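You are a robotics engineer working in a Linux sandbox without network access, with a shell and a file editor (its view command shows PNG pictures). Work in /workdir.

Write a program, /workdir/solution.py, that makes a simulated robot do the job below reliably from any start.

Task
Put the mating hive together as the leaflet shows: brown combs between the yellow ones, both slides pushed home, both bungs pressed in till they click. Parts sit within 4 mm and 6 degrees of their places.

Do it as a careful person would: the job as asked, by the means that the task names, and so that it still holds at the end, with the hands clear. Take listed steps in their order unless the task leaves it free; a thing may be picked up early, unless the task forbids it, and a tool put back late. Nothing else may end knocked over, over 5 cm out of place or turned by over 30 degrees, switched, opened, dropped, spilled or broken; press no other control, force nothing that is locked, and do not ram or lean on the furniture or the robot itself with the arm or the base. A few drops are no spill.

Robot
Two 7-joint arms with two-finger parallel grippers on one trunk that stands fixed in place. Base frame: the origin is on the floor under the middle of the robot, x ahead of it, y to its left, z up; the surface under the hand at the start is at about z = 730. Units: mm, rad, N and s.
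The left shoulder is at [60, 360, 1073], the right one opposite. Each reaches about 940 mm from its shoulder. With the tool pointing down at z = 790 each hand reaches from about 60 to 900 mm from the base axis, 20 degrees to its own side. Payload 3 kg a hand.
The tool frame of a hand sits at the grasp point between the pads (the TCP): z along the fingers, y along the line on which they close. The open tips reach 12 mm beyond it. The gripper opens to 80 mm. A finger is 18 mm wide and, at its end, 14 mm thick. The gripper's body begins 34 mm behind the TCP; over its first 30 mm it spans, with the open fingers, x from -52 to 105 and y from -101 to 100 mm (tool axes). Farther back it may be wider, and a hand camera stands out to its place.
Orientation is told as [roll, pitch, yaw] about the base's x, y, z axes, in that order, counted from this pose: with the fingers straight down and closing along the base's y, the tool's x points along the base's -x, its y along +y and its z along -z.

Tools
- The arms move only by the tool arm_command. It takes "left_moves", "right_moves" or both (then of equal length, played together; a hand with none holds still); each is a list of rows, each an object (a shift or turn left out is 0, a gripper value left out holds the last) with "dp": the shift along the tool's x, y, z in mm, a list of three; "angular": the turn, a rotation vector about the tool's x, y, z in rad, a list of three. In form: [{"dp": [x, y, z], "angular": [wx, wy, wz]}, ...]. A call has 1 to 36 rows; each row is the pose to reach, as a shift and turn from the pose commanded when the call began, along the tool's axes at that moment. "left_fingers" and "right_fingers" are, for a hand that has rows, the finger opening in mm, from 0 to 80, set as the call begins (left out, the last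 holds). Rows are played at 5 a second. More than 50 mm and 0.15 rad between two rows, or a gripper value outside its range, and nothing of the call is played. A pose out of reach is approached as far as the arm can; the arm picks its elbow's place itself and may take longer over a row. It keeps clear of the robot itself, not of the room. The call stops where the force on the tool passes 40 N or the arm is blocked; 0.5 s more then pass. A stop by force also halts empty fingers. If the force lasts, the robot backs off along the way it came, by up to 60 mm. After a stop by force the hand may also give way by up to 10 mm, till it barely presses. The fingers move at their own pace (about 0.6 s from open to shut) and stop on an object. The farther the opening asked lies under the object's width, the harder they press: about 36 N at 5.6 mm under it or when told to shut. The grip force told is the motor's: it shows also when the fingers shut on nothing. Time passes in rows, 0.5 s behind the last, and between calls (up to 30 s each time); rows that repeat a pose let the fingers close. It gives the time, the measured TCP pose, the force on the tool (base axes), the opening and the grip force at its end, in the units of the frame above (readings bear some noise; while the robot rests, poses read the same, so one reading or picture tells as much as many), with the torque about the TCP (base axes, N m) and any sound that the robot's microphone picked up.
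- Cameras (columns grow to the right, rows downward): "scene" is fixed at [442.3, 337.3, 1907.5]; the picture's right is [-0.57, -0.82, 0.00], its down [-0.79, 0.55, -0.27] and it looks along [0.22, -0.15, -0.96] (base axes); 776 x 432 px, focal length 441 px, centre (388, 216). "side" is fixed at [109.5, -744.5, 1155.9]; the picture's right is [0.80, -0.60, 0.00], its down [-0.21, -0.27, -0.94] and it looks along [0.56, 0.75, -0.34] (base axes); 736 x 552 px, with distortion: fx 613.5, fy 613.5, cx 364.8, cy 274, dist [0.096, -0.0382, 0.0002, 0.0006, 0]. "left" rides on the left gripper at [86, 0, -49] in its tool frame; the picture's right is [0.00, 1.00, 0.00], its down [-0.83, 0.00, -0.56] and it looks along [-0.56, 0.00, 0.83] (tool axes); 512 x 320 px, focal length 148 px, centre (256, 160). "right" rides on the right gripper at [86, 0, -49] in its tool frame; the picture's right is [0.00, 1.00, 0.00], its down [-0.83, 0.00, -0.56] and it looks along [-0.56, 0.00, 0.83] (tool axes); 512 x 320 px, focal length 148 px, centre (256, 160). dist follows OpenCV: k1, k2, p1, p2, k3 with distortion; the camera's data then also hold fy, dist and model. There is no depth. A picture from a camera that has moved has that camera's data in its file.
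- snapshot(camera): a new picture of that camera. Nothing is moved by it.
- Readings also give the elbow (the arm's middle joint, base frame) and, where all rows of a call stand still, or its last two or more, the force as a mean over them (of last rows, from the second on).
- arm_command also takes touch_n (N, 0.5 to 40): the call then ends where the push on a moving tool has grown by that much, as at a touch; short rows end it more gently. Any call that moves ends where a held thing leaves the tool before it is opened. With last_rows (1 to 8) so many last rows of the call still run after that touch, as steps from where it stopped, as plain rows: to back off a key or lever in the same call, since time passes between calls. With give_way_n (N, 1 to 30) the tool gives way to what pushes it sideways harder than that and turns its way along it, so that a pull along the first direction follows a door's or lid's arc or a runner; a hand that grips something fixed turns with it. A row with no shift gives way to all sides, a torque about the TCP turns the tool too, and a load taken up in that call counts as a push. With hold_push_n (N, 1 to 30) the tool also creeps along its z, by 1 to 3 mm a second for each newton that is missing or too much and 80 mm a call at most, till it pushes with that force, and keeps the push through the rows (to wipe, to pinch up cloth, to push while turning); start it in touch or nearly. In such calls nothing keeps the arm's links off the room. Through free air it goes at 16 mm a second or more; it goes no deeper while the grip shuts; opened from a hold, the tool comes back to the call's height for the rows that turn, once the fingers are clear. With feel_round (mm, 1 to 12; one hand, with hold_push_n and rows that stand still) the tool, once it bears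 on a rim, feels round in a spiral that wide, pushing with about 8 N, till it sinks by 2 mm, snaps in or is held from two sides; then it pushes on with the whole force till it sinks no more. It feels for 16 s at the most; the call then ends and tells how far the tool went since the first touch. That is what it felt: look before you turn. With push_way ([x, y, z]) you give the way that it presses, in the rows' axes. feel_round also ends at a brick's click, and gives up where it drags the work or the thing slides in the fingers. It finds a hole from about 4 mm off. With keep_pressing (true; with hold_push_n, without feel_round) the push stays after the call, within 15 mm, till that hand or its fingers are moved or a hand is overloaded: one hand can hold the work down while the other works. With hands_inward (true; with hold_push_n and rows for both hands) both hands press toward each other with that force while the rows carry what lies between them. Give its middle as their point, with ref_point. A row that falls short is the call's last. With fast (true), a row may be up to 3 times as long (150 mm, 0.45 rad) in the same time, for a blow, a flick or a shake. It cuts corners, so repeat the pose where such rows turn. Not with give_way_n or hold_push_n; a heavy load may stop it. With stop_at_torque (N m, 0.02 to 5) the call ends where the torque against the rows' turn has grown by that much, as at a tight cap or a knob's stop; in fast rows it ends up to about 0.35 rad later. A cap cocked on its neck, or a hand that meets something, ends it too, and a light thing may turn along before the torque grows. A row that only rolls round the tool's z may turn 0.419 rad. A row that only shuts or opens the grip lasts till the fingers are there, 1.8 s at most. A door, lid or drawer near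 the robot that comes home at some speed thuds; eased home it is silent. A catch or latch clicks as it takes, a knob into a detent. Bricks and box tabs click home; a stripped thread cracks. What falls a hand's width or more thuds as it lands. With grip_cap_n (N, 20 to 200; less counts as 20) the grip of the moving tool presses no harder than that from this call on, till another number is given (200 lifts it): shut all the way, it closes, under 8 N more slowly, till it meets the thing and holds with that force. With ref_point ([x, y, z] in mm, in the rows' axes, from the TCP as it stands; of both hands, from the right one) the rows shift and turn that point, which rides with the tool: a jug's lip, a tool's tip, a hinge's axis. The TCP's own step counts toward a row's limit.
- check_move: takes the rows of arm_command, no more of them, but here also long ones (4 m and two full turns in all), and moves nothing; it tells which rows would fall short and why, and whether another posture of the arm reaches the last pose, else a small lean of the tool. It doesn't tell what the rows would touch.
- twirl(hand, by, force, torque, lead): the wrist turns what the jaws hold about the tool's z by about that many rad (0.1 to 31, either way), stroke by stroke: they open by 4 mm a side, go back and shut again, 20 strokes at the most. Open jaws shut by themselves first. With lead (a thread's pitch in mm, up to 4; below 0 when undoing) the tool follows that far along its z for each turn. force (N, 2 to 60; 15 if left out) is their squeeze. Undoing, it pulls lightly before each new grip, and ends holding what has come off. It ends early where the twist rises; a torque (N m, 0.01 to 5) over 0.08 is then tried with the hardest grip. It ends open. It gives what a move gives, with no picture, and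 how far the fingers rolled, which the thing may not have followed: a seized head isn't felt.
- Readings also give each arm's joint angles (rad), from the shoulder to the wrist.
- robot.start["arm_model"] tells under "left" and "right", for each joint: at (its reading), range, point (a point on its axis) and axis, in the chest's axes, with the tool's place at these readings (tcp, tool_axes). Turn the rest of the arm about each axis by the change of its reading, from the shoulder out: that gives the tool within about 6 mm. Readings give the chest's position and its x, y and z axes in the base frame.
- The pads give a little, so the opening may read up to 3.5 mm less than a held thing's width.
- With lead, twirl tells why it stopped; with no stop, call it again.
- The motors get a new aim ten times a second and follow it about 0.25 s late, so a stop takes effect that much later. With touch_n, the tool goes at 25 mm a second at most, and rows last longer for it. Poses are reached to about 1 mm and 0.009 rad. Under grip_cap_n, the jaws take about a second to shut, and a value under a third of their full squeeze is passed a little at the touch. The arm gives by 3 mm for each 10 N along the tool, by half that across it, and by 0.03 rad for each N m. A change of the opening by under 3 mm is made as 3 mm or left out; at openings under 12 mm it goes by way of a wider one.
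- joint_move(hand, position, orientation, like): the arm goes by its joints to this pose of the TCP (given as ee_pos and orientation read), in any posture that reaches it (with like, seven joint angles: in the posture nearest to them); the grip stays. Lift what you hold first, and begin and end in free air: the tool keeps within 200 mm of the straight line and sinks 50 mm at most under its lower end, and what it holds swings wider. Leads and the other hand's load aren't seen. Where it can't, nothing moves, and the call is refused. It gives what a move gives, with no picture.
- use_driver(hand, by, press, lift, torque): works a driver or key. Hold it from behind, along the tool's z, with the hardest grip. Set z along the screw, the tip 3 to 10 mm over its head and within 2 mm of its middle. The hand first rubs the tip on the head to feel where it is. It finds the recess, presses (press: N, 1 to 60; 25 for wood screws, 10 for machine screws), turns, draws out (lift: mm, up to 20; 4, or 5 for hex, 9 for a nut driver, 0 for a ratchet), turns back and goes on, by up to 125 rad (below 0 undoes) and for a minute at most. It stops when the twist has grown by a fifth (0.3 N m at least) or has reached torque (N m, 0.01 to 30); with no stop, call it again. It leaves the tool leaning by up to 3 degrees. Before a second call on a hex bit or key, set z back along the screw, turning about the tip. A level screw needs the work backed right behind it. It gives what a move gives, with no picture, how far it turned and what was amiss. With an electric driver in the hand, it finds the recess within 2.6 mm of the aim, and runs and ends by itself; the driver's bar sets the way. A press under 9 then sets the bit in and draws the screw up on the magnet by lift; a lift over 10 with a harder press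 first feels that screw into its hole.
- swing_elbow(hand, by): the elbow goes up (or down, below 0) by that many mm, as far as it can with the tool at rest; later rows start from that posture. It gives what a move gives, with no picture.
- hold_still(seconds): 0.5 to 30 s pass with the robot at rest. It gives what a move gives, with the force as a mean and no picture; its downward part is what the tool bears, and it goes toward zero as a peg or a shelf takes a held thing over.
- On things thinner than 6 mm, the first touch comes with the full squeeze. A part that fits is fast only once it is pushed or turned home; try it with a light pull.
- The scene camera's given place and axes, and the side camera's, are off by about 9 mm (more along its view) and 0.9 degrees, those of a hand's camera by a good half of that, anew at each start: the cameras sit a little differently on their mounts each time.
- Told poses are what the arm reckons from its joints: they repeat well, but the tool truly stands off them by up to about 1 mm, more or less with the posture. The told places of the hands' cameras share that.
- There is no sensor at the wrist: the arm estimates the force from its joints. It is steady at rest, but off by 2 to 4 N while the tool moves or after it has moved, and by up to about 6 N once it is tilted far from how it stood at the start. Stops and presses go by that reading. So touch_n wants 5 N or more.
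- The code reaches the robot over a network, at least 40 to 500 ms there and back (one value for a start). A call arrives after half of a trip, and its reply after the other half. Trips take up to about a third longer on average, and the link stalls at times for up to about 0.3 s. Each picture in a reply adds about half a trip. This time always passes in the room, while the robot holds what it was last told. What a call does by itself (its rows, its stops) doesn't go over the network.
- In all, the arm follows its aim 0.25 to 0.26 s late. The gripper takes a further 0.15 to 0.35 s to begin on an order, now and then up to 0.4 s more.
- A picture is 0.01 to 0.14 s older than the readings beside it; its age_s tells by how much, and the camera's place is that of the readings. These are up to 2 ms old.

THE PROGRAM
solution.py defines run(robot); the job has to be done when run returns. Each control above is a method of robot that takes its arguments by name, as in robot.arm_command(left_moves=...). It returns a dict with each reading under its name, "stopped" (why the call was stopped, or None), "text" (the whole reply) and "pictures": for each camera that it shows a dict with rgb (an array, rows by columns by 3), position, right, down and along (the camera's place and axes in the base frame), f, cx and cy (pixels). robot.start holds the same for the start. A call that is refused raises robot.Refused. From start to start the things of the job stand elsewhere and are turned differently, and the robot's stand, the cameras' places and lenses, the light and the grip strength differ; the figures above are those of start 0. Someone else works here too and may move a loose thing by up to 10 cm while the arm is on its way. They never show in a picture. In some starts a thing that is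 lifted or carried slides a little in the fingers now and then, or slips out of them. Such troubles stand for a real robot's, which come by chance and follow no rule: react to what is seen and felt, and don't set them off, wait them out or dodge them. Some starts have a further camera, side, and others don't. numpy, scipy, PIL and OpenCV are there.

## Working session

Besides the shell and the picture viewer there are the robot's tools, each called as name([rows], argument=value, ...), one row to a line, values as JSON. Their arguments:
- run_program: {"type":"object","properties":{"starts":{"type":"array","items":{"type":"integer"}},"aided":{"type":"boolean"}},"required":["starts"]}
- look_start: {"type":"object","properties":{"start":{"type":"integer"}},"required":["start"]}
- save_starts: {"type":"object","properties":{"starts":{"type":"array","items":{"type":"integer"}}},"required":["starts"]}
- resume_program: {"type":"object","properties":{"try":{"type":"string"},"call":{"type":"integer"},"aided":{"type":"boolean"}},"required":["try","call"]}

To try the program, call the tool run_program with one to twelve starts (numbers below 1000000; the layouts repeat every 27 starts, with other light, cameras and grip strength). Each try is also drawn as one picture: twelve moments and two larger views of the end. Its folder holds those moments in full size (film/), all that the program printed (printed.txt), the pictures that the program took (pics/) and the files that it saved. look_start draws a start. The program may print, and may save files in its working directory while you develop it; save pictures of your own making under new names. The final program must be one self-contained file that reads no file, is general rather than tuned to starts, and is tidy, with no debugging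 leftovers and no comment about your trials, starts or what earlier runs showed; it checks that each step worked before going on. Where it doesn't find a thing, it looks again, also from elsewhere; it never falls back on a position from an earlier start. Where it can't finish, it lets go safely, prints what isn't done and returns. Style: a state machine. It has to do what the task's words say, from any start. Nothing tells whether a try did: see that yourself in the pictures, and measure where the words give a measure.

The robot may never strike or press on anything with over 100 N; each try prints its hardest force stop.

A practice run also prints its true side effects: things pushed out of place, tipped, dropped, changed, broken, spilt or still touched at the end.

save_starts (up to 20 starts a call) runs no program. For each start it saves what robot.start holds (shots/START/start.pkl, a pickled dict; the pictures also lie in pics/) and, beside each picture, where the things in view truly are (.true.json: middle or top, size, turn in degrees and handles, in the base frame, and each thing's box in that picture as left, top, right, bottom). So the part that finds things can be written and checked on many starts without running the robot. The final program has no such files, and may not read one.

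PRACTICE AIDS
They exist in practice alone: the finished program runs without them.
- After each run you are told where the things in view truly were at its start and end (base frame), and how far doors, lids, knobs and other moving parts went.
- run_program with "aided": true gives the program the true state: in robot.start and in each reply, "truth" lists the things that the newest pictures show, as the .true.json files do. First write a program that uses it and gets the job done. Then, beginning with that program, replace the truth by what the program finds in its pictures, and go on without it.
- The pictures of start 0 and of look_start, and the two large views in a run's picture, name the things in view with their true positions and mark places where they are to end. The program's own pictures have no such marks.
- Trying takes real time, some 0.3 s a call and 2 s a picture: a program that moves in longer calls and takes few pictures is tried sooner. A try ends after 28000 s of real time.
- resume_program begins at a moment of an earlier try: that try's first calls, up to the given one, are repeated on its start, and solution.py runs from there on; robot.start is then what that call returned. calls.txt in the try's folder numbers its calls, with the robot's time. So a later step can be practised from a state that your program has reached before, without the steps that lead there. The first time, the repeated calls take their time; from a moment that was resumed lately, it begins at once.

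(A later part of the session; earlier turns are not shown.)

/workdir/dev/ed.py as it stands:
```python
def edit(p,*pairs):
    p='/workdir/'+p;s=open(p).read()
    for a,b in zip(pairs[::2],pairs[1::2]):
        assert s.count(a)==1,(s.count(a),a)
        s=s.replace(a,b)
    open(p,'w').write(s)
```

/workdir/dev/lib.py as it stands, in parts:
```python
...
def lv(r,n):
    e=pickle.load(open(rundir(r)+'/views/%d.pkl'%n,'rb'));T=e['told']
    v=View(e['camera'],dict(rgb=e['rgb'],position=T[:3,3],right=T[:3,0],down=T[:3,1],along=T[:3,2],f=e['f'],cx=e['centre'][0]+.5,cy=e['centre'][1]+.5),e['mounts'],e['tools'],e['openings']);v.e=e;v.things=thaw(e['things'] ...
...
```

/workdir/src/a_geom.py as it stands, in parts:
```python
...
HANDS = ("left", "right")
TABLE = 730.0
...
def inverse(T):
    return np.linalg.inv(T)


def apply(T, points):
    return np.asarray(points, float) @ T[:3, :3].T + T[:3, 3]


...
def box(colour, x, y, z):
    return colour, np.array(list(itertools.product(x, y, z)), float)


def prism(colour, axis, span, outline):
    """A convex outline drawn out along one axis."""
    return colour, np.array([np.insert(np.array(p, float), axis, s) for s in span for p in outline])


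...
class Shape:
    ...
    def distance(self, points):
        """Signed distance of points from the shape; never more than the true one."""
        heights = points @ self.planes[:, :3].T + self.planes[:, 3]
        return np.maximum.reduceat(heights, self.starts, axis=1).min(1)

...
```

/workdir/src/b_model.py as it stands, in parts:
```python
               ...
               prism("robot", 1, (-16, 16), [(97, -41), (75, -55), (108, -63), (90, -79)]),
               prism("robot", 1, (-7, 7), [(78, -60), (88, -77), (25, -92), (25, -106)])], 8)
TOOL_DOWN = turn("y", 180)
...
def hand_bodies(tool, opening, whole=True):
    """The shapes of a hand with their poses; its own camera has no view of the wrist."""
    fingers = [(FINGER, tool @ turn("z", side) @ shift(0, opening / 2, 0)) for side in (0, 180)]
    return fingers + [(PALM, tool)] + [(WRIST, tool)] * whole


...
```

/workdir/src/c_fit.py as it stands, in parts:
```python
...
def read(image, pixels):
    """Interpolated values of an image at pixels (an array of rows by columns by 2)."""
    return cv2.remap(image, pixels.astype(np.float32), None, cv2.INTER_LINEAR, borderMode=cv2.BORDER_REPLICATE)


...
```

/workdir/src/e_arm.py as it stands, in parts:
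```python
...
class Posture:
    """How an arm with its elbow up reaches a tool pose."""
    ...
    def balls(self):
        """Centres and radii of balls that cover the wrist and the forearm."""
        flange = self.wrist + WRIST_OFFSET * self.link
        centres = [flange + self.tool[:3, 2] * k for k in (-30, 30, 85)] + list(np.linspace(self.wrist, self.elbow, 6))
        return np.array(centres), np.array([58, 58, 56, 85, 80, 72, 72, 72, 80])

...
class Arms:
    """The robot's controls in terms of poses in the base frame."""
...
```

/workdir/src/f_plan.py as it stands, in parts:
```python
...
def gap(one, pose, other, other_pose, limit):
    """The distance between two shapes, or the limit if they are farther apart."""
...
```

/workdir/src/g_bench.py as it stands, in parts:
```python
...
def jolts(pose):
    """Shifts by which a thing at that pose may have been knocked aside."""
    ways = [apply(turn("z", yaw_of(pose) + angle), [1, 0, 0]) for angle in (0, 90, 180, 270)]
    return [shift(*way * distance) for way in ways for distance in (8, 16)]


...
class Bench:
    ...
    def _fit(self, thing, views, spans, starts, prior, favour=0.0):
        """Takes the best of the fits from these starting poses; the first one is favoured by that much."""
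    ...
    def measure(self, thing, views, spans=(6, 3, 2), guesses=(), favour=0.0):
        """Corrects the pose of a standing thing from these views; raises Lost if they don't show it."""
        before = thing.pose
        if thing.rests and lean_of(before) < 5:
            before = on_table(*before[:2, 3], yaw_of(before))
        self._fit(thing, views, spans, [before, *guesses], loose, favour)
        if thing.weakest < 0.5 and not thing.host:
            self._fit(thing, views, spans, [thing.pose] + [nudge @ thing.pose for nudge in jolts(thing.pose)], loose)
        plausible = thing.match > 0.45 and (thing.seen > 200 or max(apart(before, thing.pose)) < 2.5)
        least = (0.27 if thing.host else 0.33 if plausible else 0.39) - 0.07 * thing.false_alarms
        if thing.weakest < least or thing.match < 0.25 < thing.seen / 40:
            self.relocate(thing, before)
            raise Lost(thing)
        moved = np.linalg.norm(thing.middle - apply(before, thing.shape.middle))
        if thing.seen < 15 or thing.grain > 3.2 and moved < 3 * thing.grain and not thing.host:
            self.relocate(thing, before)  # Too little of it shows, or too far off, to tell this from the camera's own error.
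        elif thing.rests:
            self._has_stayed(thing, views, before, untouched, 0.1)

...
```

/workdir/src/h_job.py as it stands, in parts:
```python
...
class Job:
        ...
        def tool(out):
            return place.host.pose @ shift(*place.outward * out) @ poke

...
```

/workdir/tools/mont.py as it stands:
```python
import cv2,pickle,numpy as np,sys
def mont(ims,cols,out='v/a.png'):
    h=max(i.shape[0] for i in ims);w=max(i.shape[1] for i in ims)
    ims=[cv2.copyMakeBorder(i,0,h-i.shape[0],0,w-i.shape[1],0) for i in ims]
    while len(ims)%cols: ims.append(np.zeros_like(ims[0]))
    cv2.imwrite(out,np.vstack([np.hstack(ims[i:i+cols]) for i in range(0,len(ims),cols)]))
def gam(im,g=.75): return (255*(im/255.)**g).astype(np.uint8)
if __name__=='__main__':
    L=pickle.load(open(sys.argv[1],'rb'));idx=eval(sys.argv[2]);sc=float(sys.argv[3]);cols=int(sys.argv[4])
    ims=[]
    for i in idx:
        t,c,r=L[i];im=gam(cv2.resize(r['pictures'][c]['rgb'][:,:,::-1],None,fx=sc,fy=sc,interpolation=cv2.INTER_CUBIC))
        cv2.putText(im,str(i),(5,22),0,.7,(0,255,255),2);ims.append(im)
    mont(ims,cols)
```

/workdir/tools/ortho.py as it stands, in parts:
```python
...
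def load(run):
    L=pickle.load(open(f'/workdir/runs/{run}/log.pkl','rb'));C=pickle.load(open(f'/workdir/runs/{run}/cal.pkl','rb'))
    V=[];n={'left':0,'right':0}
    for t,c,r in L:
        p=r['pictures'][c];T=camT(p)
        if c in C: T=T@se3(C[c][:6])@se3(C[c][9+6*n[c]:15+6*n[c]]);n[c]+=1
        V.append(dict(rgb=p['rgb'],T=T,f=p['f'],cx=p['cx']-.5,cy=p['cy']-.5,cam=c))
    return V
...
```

```bash
cd /workdir && python - <<'E'
exec(open('dev/ed.py').read())
edit('src/g_bench.py','''        if thing.weakest < 0.5 and not thing.host:
            self._fit(thing, views, spans, [thing.pose] + [nudge @ thing.pose for nudge in jolts(thing.pose)], loose)
''','''        if thing.weakest < 0.5 and (not thing.host or thing.kind == "crown"):
            starts = [thing.pose] + [jolt @ thing.pose for jolt in jolts(thing.pose)]
            self._fit(thing, views, spans, starts, loose, 0.12 * bool(thing.host))
''')
E
dev/lg 037_start123 80 32 | cut -c1-200; dev/tk 037_start123 entrance 70 110
```

```text
GRIP [entrance slide] #85 194s cpu31
     #86 196s l 6r  [574.2, -116.4, 795.7] F[-0.7, 0.6, 10.8] op33.6  
   see v[87] gate m0.79 w0.58 n77 g1.0 d[0.1 0.  0. ] 0.0deg err[ 0.1  1.1 -0.2] yaw-38/62 tilt90
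     #88 198s l 22r {touch_n: 9} [575.4, -116.5, 796.9] F[1.6, -1.3, -0.5] op33.6 [stopped in row 4 (left hand): TOUCH] 
entrance slide: the fingers didnt get hold of the part
RECOVER [entrance slide] #88 198s cpu31
   TRUE [(gate, [595.0, -73.0, 743.0], 62.0, 90)]
     #90 201s l 9r  [567.1, -130.7, 877.6] F[1.9, 0.7, -1.3] op33.6  
CHOOSE [entrance slide] #90 201s cpu31
PLAN [entrance slide] #90 201s cpu31
   plan gate left (612.6 -39.3 732.0 y-38.3 l90.0) -> (825.6 80.7 746.5 y-94.3 l0.0) grip [-18.   0.  67.] tilt 45
APPROACH [entrance slide] #90 201s cpu31
     #91 202s l 6r {fingers: 34.0} [574.5, -110.8, 834.2] F[2.0, -1.8, -0.1] op33.6  
   see v[92, 93] gate m0.77 w0.63 n95 g1.4 d[-0.1 -0.1  0. ] 0.0deg err[-0.   1.  -0.2] yaw-68/62 tilt90
GRIP [entrance slide] #93 202s cpu31
     #94 205s l 6r  [574.1, -110.7, 791.9] F[0.2, -0.3, -1.1] op33.6  
   see v[95] gate m0.78 w0.60 n90 g1.0 d[0.  0.3 0. ] 0.0deg err[-0.   1.2 -0.2] yaw-97/62 tilt90
     #96 209s l 19r {touch_n: 9} [580.8, -97.5, 750.4] F[1.9, -0.1, 0.2] op33.6  
     #97 211s l 4r {fingers: 0.0} [580.7, -97.7, 750.5] F[1.9, -0.4, 0.4] op16.0  
CARRY [entrance slide] #97 211s cpu31
     #98 214s l 8r  [580.5, -98.1, 772.7] F[1.5, -0.6, -2.3] op16.0  
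     #99 221s l 33r  [827.9, 108.8, 879.0] F[-1.7, 0.4, 0.3] op16.0  
INSERT [entrance slide] #99 221s cpu31
   see v[100, 101] gate(held) m0.80 w0.67 n85 g0.7 d[-0.4  0.1 -0.3] 0.9deg err[ 0.4  0.1 -1.1] yaw-94/-94 tilt0
   see v[100, 101] body m0.72 w0.68 n508 g0.9 d[ 0.4  0.1 -0. ] 0.0deg err[-0.1 -0.2  0.5] yaw-94/-94 tilt0
     #102 223s l 7r {touch_n: 9} [827.0, 98.6, 869.7] F[0.6, -0.4, -0.7] op16.0  
     #103 224s l 2r {touch_n: 9} [827.0, 98.6, 869.9] F[0.6, -0.6, -0.8] op16.0  
   see v[104, 105] gate(held) m0.80 w0.66 n82 g0.7 d[-0. -0. -0.] 0.0deg err[-0.4 -0.6 -1.4] yaw-94/-94 tilt1
   see v[104, 105] body m0.71 w0.68 n497 g0.8 d[ 0.  -0.1 -0. ] 0.0deg err[-0.1 -0.3  0.5] yaw-94/-94 tilt0
     #106 228s l 10r {touch_n: 8} [827.2, 98.6, 859.7] F[-3.4, 2.1, 0.6] op16.0  
   see v[107, 108] gate(held) m0.79 w0.65 n73 g0.7 d[ 0.  0. -0.] 0.0deg err[-0.4  0.2 -1.5] yaw-94/-94 tilt1
   see v[107, 108] body m0.72 w0.69 n494 g0.8 d[0.1 0.  0. ] 0.0deg err[ 0.  -0.3  0.5] yaw-94/-94 tilt0
71 [((611.0, -44.0, 780.0), -119.0, 8)]
77 [((595.0, -73.0, 743.0), 62.0, 90)]
100 [((827.0, 101.0, 851.0), -94.0, 0)]
104 [((827.0, 92.0, 842.0), -94.0, 1)]
107 [((827.0, 91.0, 832.0), -94.0, 1)]
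```

```bash
cd /workdir && cat > dev/t_e.py <<'E'
exec(open('/workdir/dev/t_st.py').read().split("if __name__=='__main__'")[0])
np.set_printoptions(precision=1)
v=lv('037_start123',87);tool=v.tools['left'];print(tool.round(2))
for s,p in hand_bodies(tool,34):
    print(sorted((round(gap(s,p,u.shape,u.pose,60),1),u.kind) for u in v.things)[:2],apply(p,s.corners)[:,2].min()-TABLE)
P=Posture('left',tool);c,r=P.balls();print(P.elbow,P.wrist,P.bend,P.roll)
for u in v.things:
    d=u.shape.distance(apply(inverse(u.pose),c))-r
    if d.min()<60:print(u.kind,d)
E
OMP_NUM_THREADS=1 python dev/t_e.py; grep -A3 -E "^     #8[3-6] " runs/037_start123/log.txt | grep '#' | cut -c1-200; ls runs/037_start123/film
```

```text
[[   0.3    0.9    0.4  574.2]
 [   0.5   -0.5    0.7 -116.4]
 [   0.8    0.    -0.6  795.7]
 [   0.     0.     0.     1. ]]
[(np.float64(21.8), 'gate'), (np.float64(31.9), 'block')] 51.29612135710204
[(np.float64(21.6), 'gate'), (60, 'block')] 50.16047609586826
[(np.float64(8.0), 'grid'), (np.float64(41.7), 'block')] 67.82648524232411
[(np.float64(13.9), 'grid'), (np.float64(25.7), 'block')] 50.951039072199364
[ 246.3   96.9 1125.4] [ 454.2 -196.9  968.1] 85.58722436158804 46.324610941783355
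block [125.1  88.9  57.6 127.4 163.9 203.3 236.7 302.2 359.8]
grid [ 43.5   5.7   2.9  44.  108.4 181.9 247.3 312.8 370.2]
gate [142.9  95.1  57.8 127.5 164.  203.4 234.9 266.3 299.5]
     #83 194s l 9r {'left_fingers': 34.0} [571.4, -113.5, 831.7] F[0.9, 0.8, 0.2] op33.6  
GRIP [entrance slide] #85 194s cpu31
     #86 196s l 6r  [574.2, -116.4, 795.7] F[-0.7, 0.6, 10.8] op33.6  
     #88 198s l 22r {'touch_n': 9} [575.4, -116.5, 796.9] F[1.6, -1.3, -0.5] op33.6 ['stopped in row 4 (left hand): TOUCH'] 
00_0s.png
01_26s.png
02_91s.png
03_118s.png
04_155s.png
05_196s.png
06_251s.png
07_311s.png
08_387s.png
09_484s.png
10_634s.png
11_756s.png
```

View /workdir/runs/037_start123/film/05_196s.png

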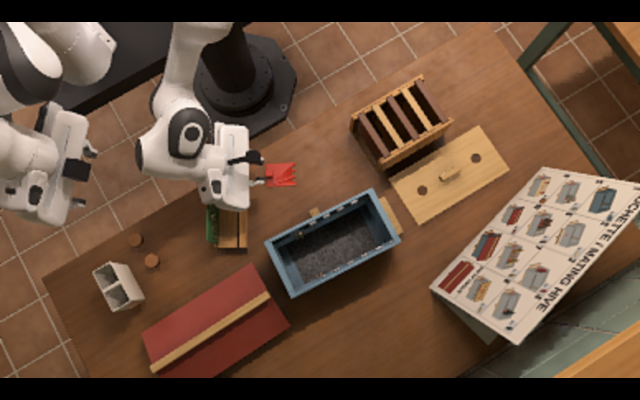

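```bash
cd /workdir && cat > dev/t_e.py <<'E'
exec(open('/workdir/dev/lib.py').read())
ims=[]
for s in (0,3):
  st=pickle.load(open(f'/workdir/shots/{s}/start.pkl','rb'))
  class R: start=st
  a=Arms(R)
  for cam in ('scene','side'):
    if cam not in st['pictures']:continue
    p=st['pictures'][cam];Rm=np.array([p['right'],p['down'],p['along']])
    def pr(P):
        L=(P-np.array(p['position']))@Rm.T;return L[:,:2]/L[:,2:]*p['f']+[p['cx'],p['cy']]
    for h in HANDS:
        T=a.tool(h);c=pr(apply(T,[[0,0,-110]]))[0];sc=5;w=50 if cam=='scene' else 110;sc=400/(2*w)
        M=np.array([[sc,0,-sc*(c[0]-w)],[0,sc,-sc*(c[1]-w)]]);im=cv2.warpAffine(p['rgb'][:,:,::-1],M,(400,400),flags=cv2.INTER_CUBIC)
        for sg,col in ((1,(0,255,0)),(-1,(0,0,255))):
            P=apply(T,box('robot',(-20,20),(40*sg,90*sg),(-155,-105))[1]);q=(pr(P)-.5)@M[:,:2].T+M[:,2]
            cv2.polylines(im,[cv2.convexHull(q.astype(np.int32))],True,col,1)
        ims.append(im)
ims+=[ims[0]*0]*(-len(ims)%4)
cv2.imwrite('/workdir/v/a.png',np.vstack([np.hstack(ims[k:k+4]) for k in range(0,len(ims),4)]))
E
python dev/t_e.py
```

```text
(no output)
```

View /workdir/v/a.png

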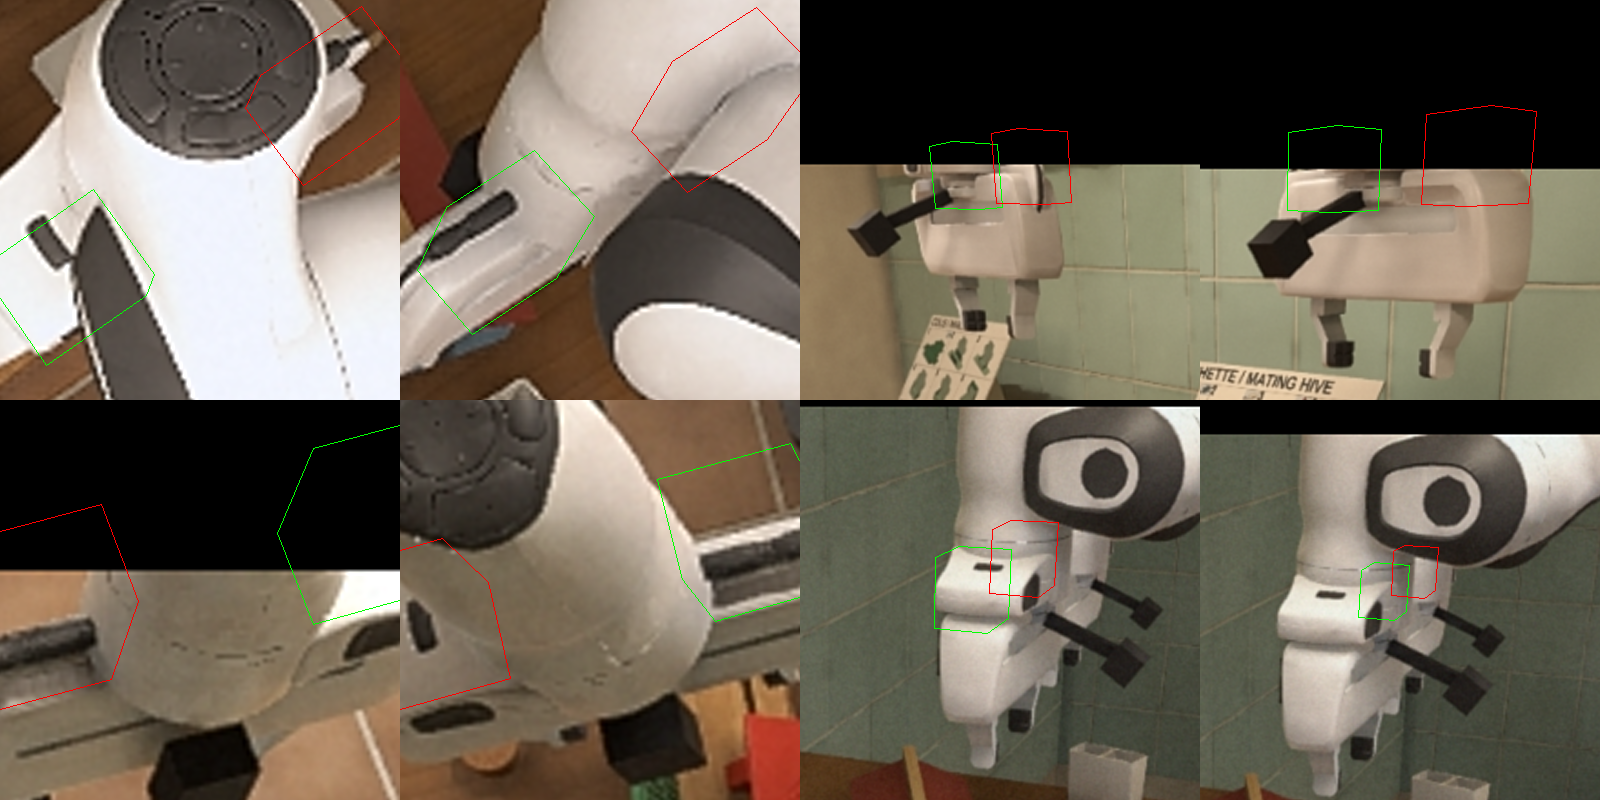

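```bash
cd /workdir && python - <<'E'
exec(open('dev/ed.py').read())
edit('src/b_model.py','''               prism("robot", 1, (-7, 7), [(78, -60), (88, -77), (25, -92), (25, -106)])], 8)''','''               prism("robot", 1, (-7, 7), [(78, -60), (88, -77), (25, -92), (25, -106)]),
               box("robot", (-25, 25), (-90, 90), (-148, -104))], 8)''')
E
cat dev/tp dev/tr; time dev/tp 2>&1 | cut -c1-220 | tail -32
```

```text
#!/bin/bash
export OMP_NUM_THREADS=1 OPENBLAS_NUM_THREADS=1; cd /workdir; L=${1:-"list(range(27))"}
python dev/t_plan.py "$L[::2]" > /tmp/a & python dev/t_plan.py "$L[1::2]" > /tmp/b; wait; cat /tmp/a /tmp/b | sort -n
#!/bin/bash
cd /workdir; export OMP_NUM_THREADS=1; (python dev/t_resc.py 0 $1 >/tmp/h0 2>&1 & python dev/t_resc.py 1 $1 >/tmp/h1 2>&1; wait); sort -k2,2 -k1,1 /tmp/h0 /tmp/h1
0 flR22~1.0 Pl28 gaL15 B[gr]l(760,10,-80) roR-20 4s/1
1 B[fl]l(834,19,-115) B[fl]l(810,20,-95) flR22~0.7 Pr28 gaL25 B[gr]l(770,10,-80) roR10~1.0 7s/1
2 B[fl]l(870,-10,180) B[fl]r(830,-10,-95) relay[fl]l(601,0) flR22~1.1 Pr28 B[ga]r(820,0,-90) gaL5 B[gr]r(730,-10,-90) pull30@0(-60,0) roR10 45s/19
3 B[fl]l(891,44,180) B[fl]l(899,18,-140) B[fl]r(830,-10,-90) flL22~0.9 Pl16 flipr gaL55~0.7 B[gr]r(730,-10,-90) pull20@0(-19,0) roR-30 10s/1
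4 flR22~0.7 Pr28 gaL5~1.2 B[gr]l(730,30,-95) roR10~0.7 4s/1
5 B[fl]r(860,-100,-65) B[fl]r(820,-80,-90) Pl28 gaL35~0.7 B[gr]r(750,-90,-100) crL-10~0.7 roR-20~0.6 6s/1
6 flR22~0.9 Pr28 gaL25~0.9 B[gr]r(740,10,-100) roR10~0.7 4s/1
7 B[fl]l(890,30,180) B[fl]l(810,20,-100) flR22~0.5 Pr28 B[ga]l(810,30,-90) gaL15 B[gr]l(770,10,-80) pull30@0(-66,-45) roR-30 9s/2
8 relay[fl]l(601,0) flR22~1.1 Pr28 B[ga]r(820,-20,-90) gaL35 B[gr]r(740,-30,-95) roR-10~0.9 6s/2
9 Pl28 flipr gaL45 B[gr]r(730,-70,-90) pull20@0(-79,7) roR0 6s/1
10 B[fl]l(860,26,-120) B[fl]r(820,30,-100) flR22~0.6 Pr28 B[ga]l(830,-10,-85) gaL25 B[gr]r(790,0,-85) coL10~0.5 roR-30~0.7 13s/4
11 B[fl]l(840,30,-105) flR22~0.5 Pr28 B[ga]r(840,-10,-90) gaL45~0.9 B[gr]l(730,20,-90) roR-30~1.3 11s/4
12 flL22~0.6 Pl28 B[ga]r(850,-80,-80) relay[ga]r(551,0) flipl gaL45 B[gr]r(710,-50,-85) roR-20 57s/46
13 Pr28 flipr gaL35~0.9 B[gr]l(730,70,-90) pull20@0(-66,-45) roR10 7s/2
14 Pr28 B[ga]l(820,60,-90) relay[ga]l(609,33) flipl gaL55 B[gr]l(730,10,-90) pull20@-70(-33,-94) roR-30 62s/50
15 flL22~0.9 Pl16 B[ga]r(850,-50,-85) flipr gaL55~0.7 B[gr]r(750,-60,-85) roR-10 55s/49
16 flR22~1.3 Pr16 gaL15 B[gr]l(740,0,-95) pull20@0(-39,0) roR-10~1.1 4s/1
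17 B[fl]l(890,10,175) B[fl]l(889,10,-135) B[fl]r(820,0,-90) flL22~1.3 Pl16 B[ga]r(810,20,-95) relay[ga]r(623,19) flipl gaL55~0.9 B[gr]l(750,-30,-95) pull10@-69(-39,-2) roR-30 78s/62
18 flR22~1.1 Pr16 relay[ga]l(608,32) gaL35 B[gr]l(730,-10,-90) pull38@0(-79,0) roR10 5s/1
19 flL22~1.0 Pl16 flipr gaL35 B[gr]r(730,10,-90) pull10@-70(-39,-4) roR-30 6s/1
20 flL22~2.0 Pl28 flipr gaL45 B[gr]l(730,-10,-90) pull30@-69(-79,6) roR-30~0.6 7s/1
21 flR22~0.8 Pl28 B[ga]l(840,-10,-85) gaL-70~0.9 B[gr]l(730,-30,-90) pull30@0(-29,-52) roR-20~1.1 10s/5
22 flR22~1.3 Pl28 relay[ga]r(609,33) flipl gaL55 B[gr]l(730,-10,-90) pull20@0(-19,0) roR-30~0.5 11s/5
23 flR22~0.7 Pr28 relay[ga]l(608,32) gaL35 B[gr]l(730,70,-90) pull38@-69(-99,0) roR-30 5s/1
24 flR22~0.8 Pr28 B[ga]l(830,-10,-85) gaL25 B[gr]r(730,-20,-90) roR-30~0.7 8s/3
25 flR22~1.1 Pl28 gaL25 B[gr]l(730,-10,-90) pull30@0(-79,2) roR10 5s/1
26 B[fl]r(850,-20,-90) flL22~0.7 Pl16 B[ga]r(840,-20,-80) gaL15 B[gr]l(780,-30,-105) buR15~0.9 pull20@70(-104,-58) roR10 13s/7
real	4m10.186s
user	7m43.156s
sys	0m3.801s
```

```bash
cd /workdir && cat src/*.py > solution.py && python -m py_compile solution.py && (python -m pyflakes solution.py 2>&1 | head; awk 'length>130' solution.py | wc -l; grep -n "open(\|pickle\|truth" solution.py | head)
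```

```text
python3.13: No module named pyflakes
10
```

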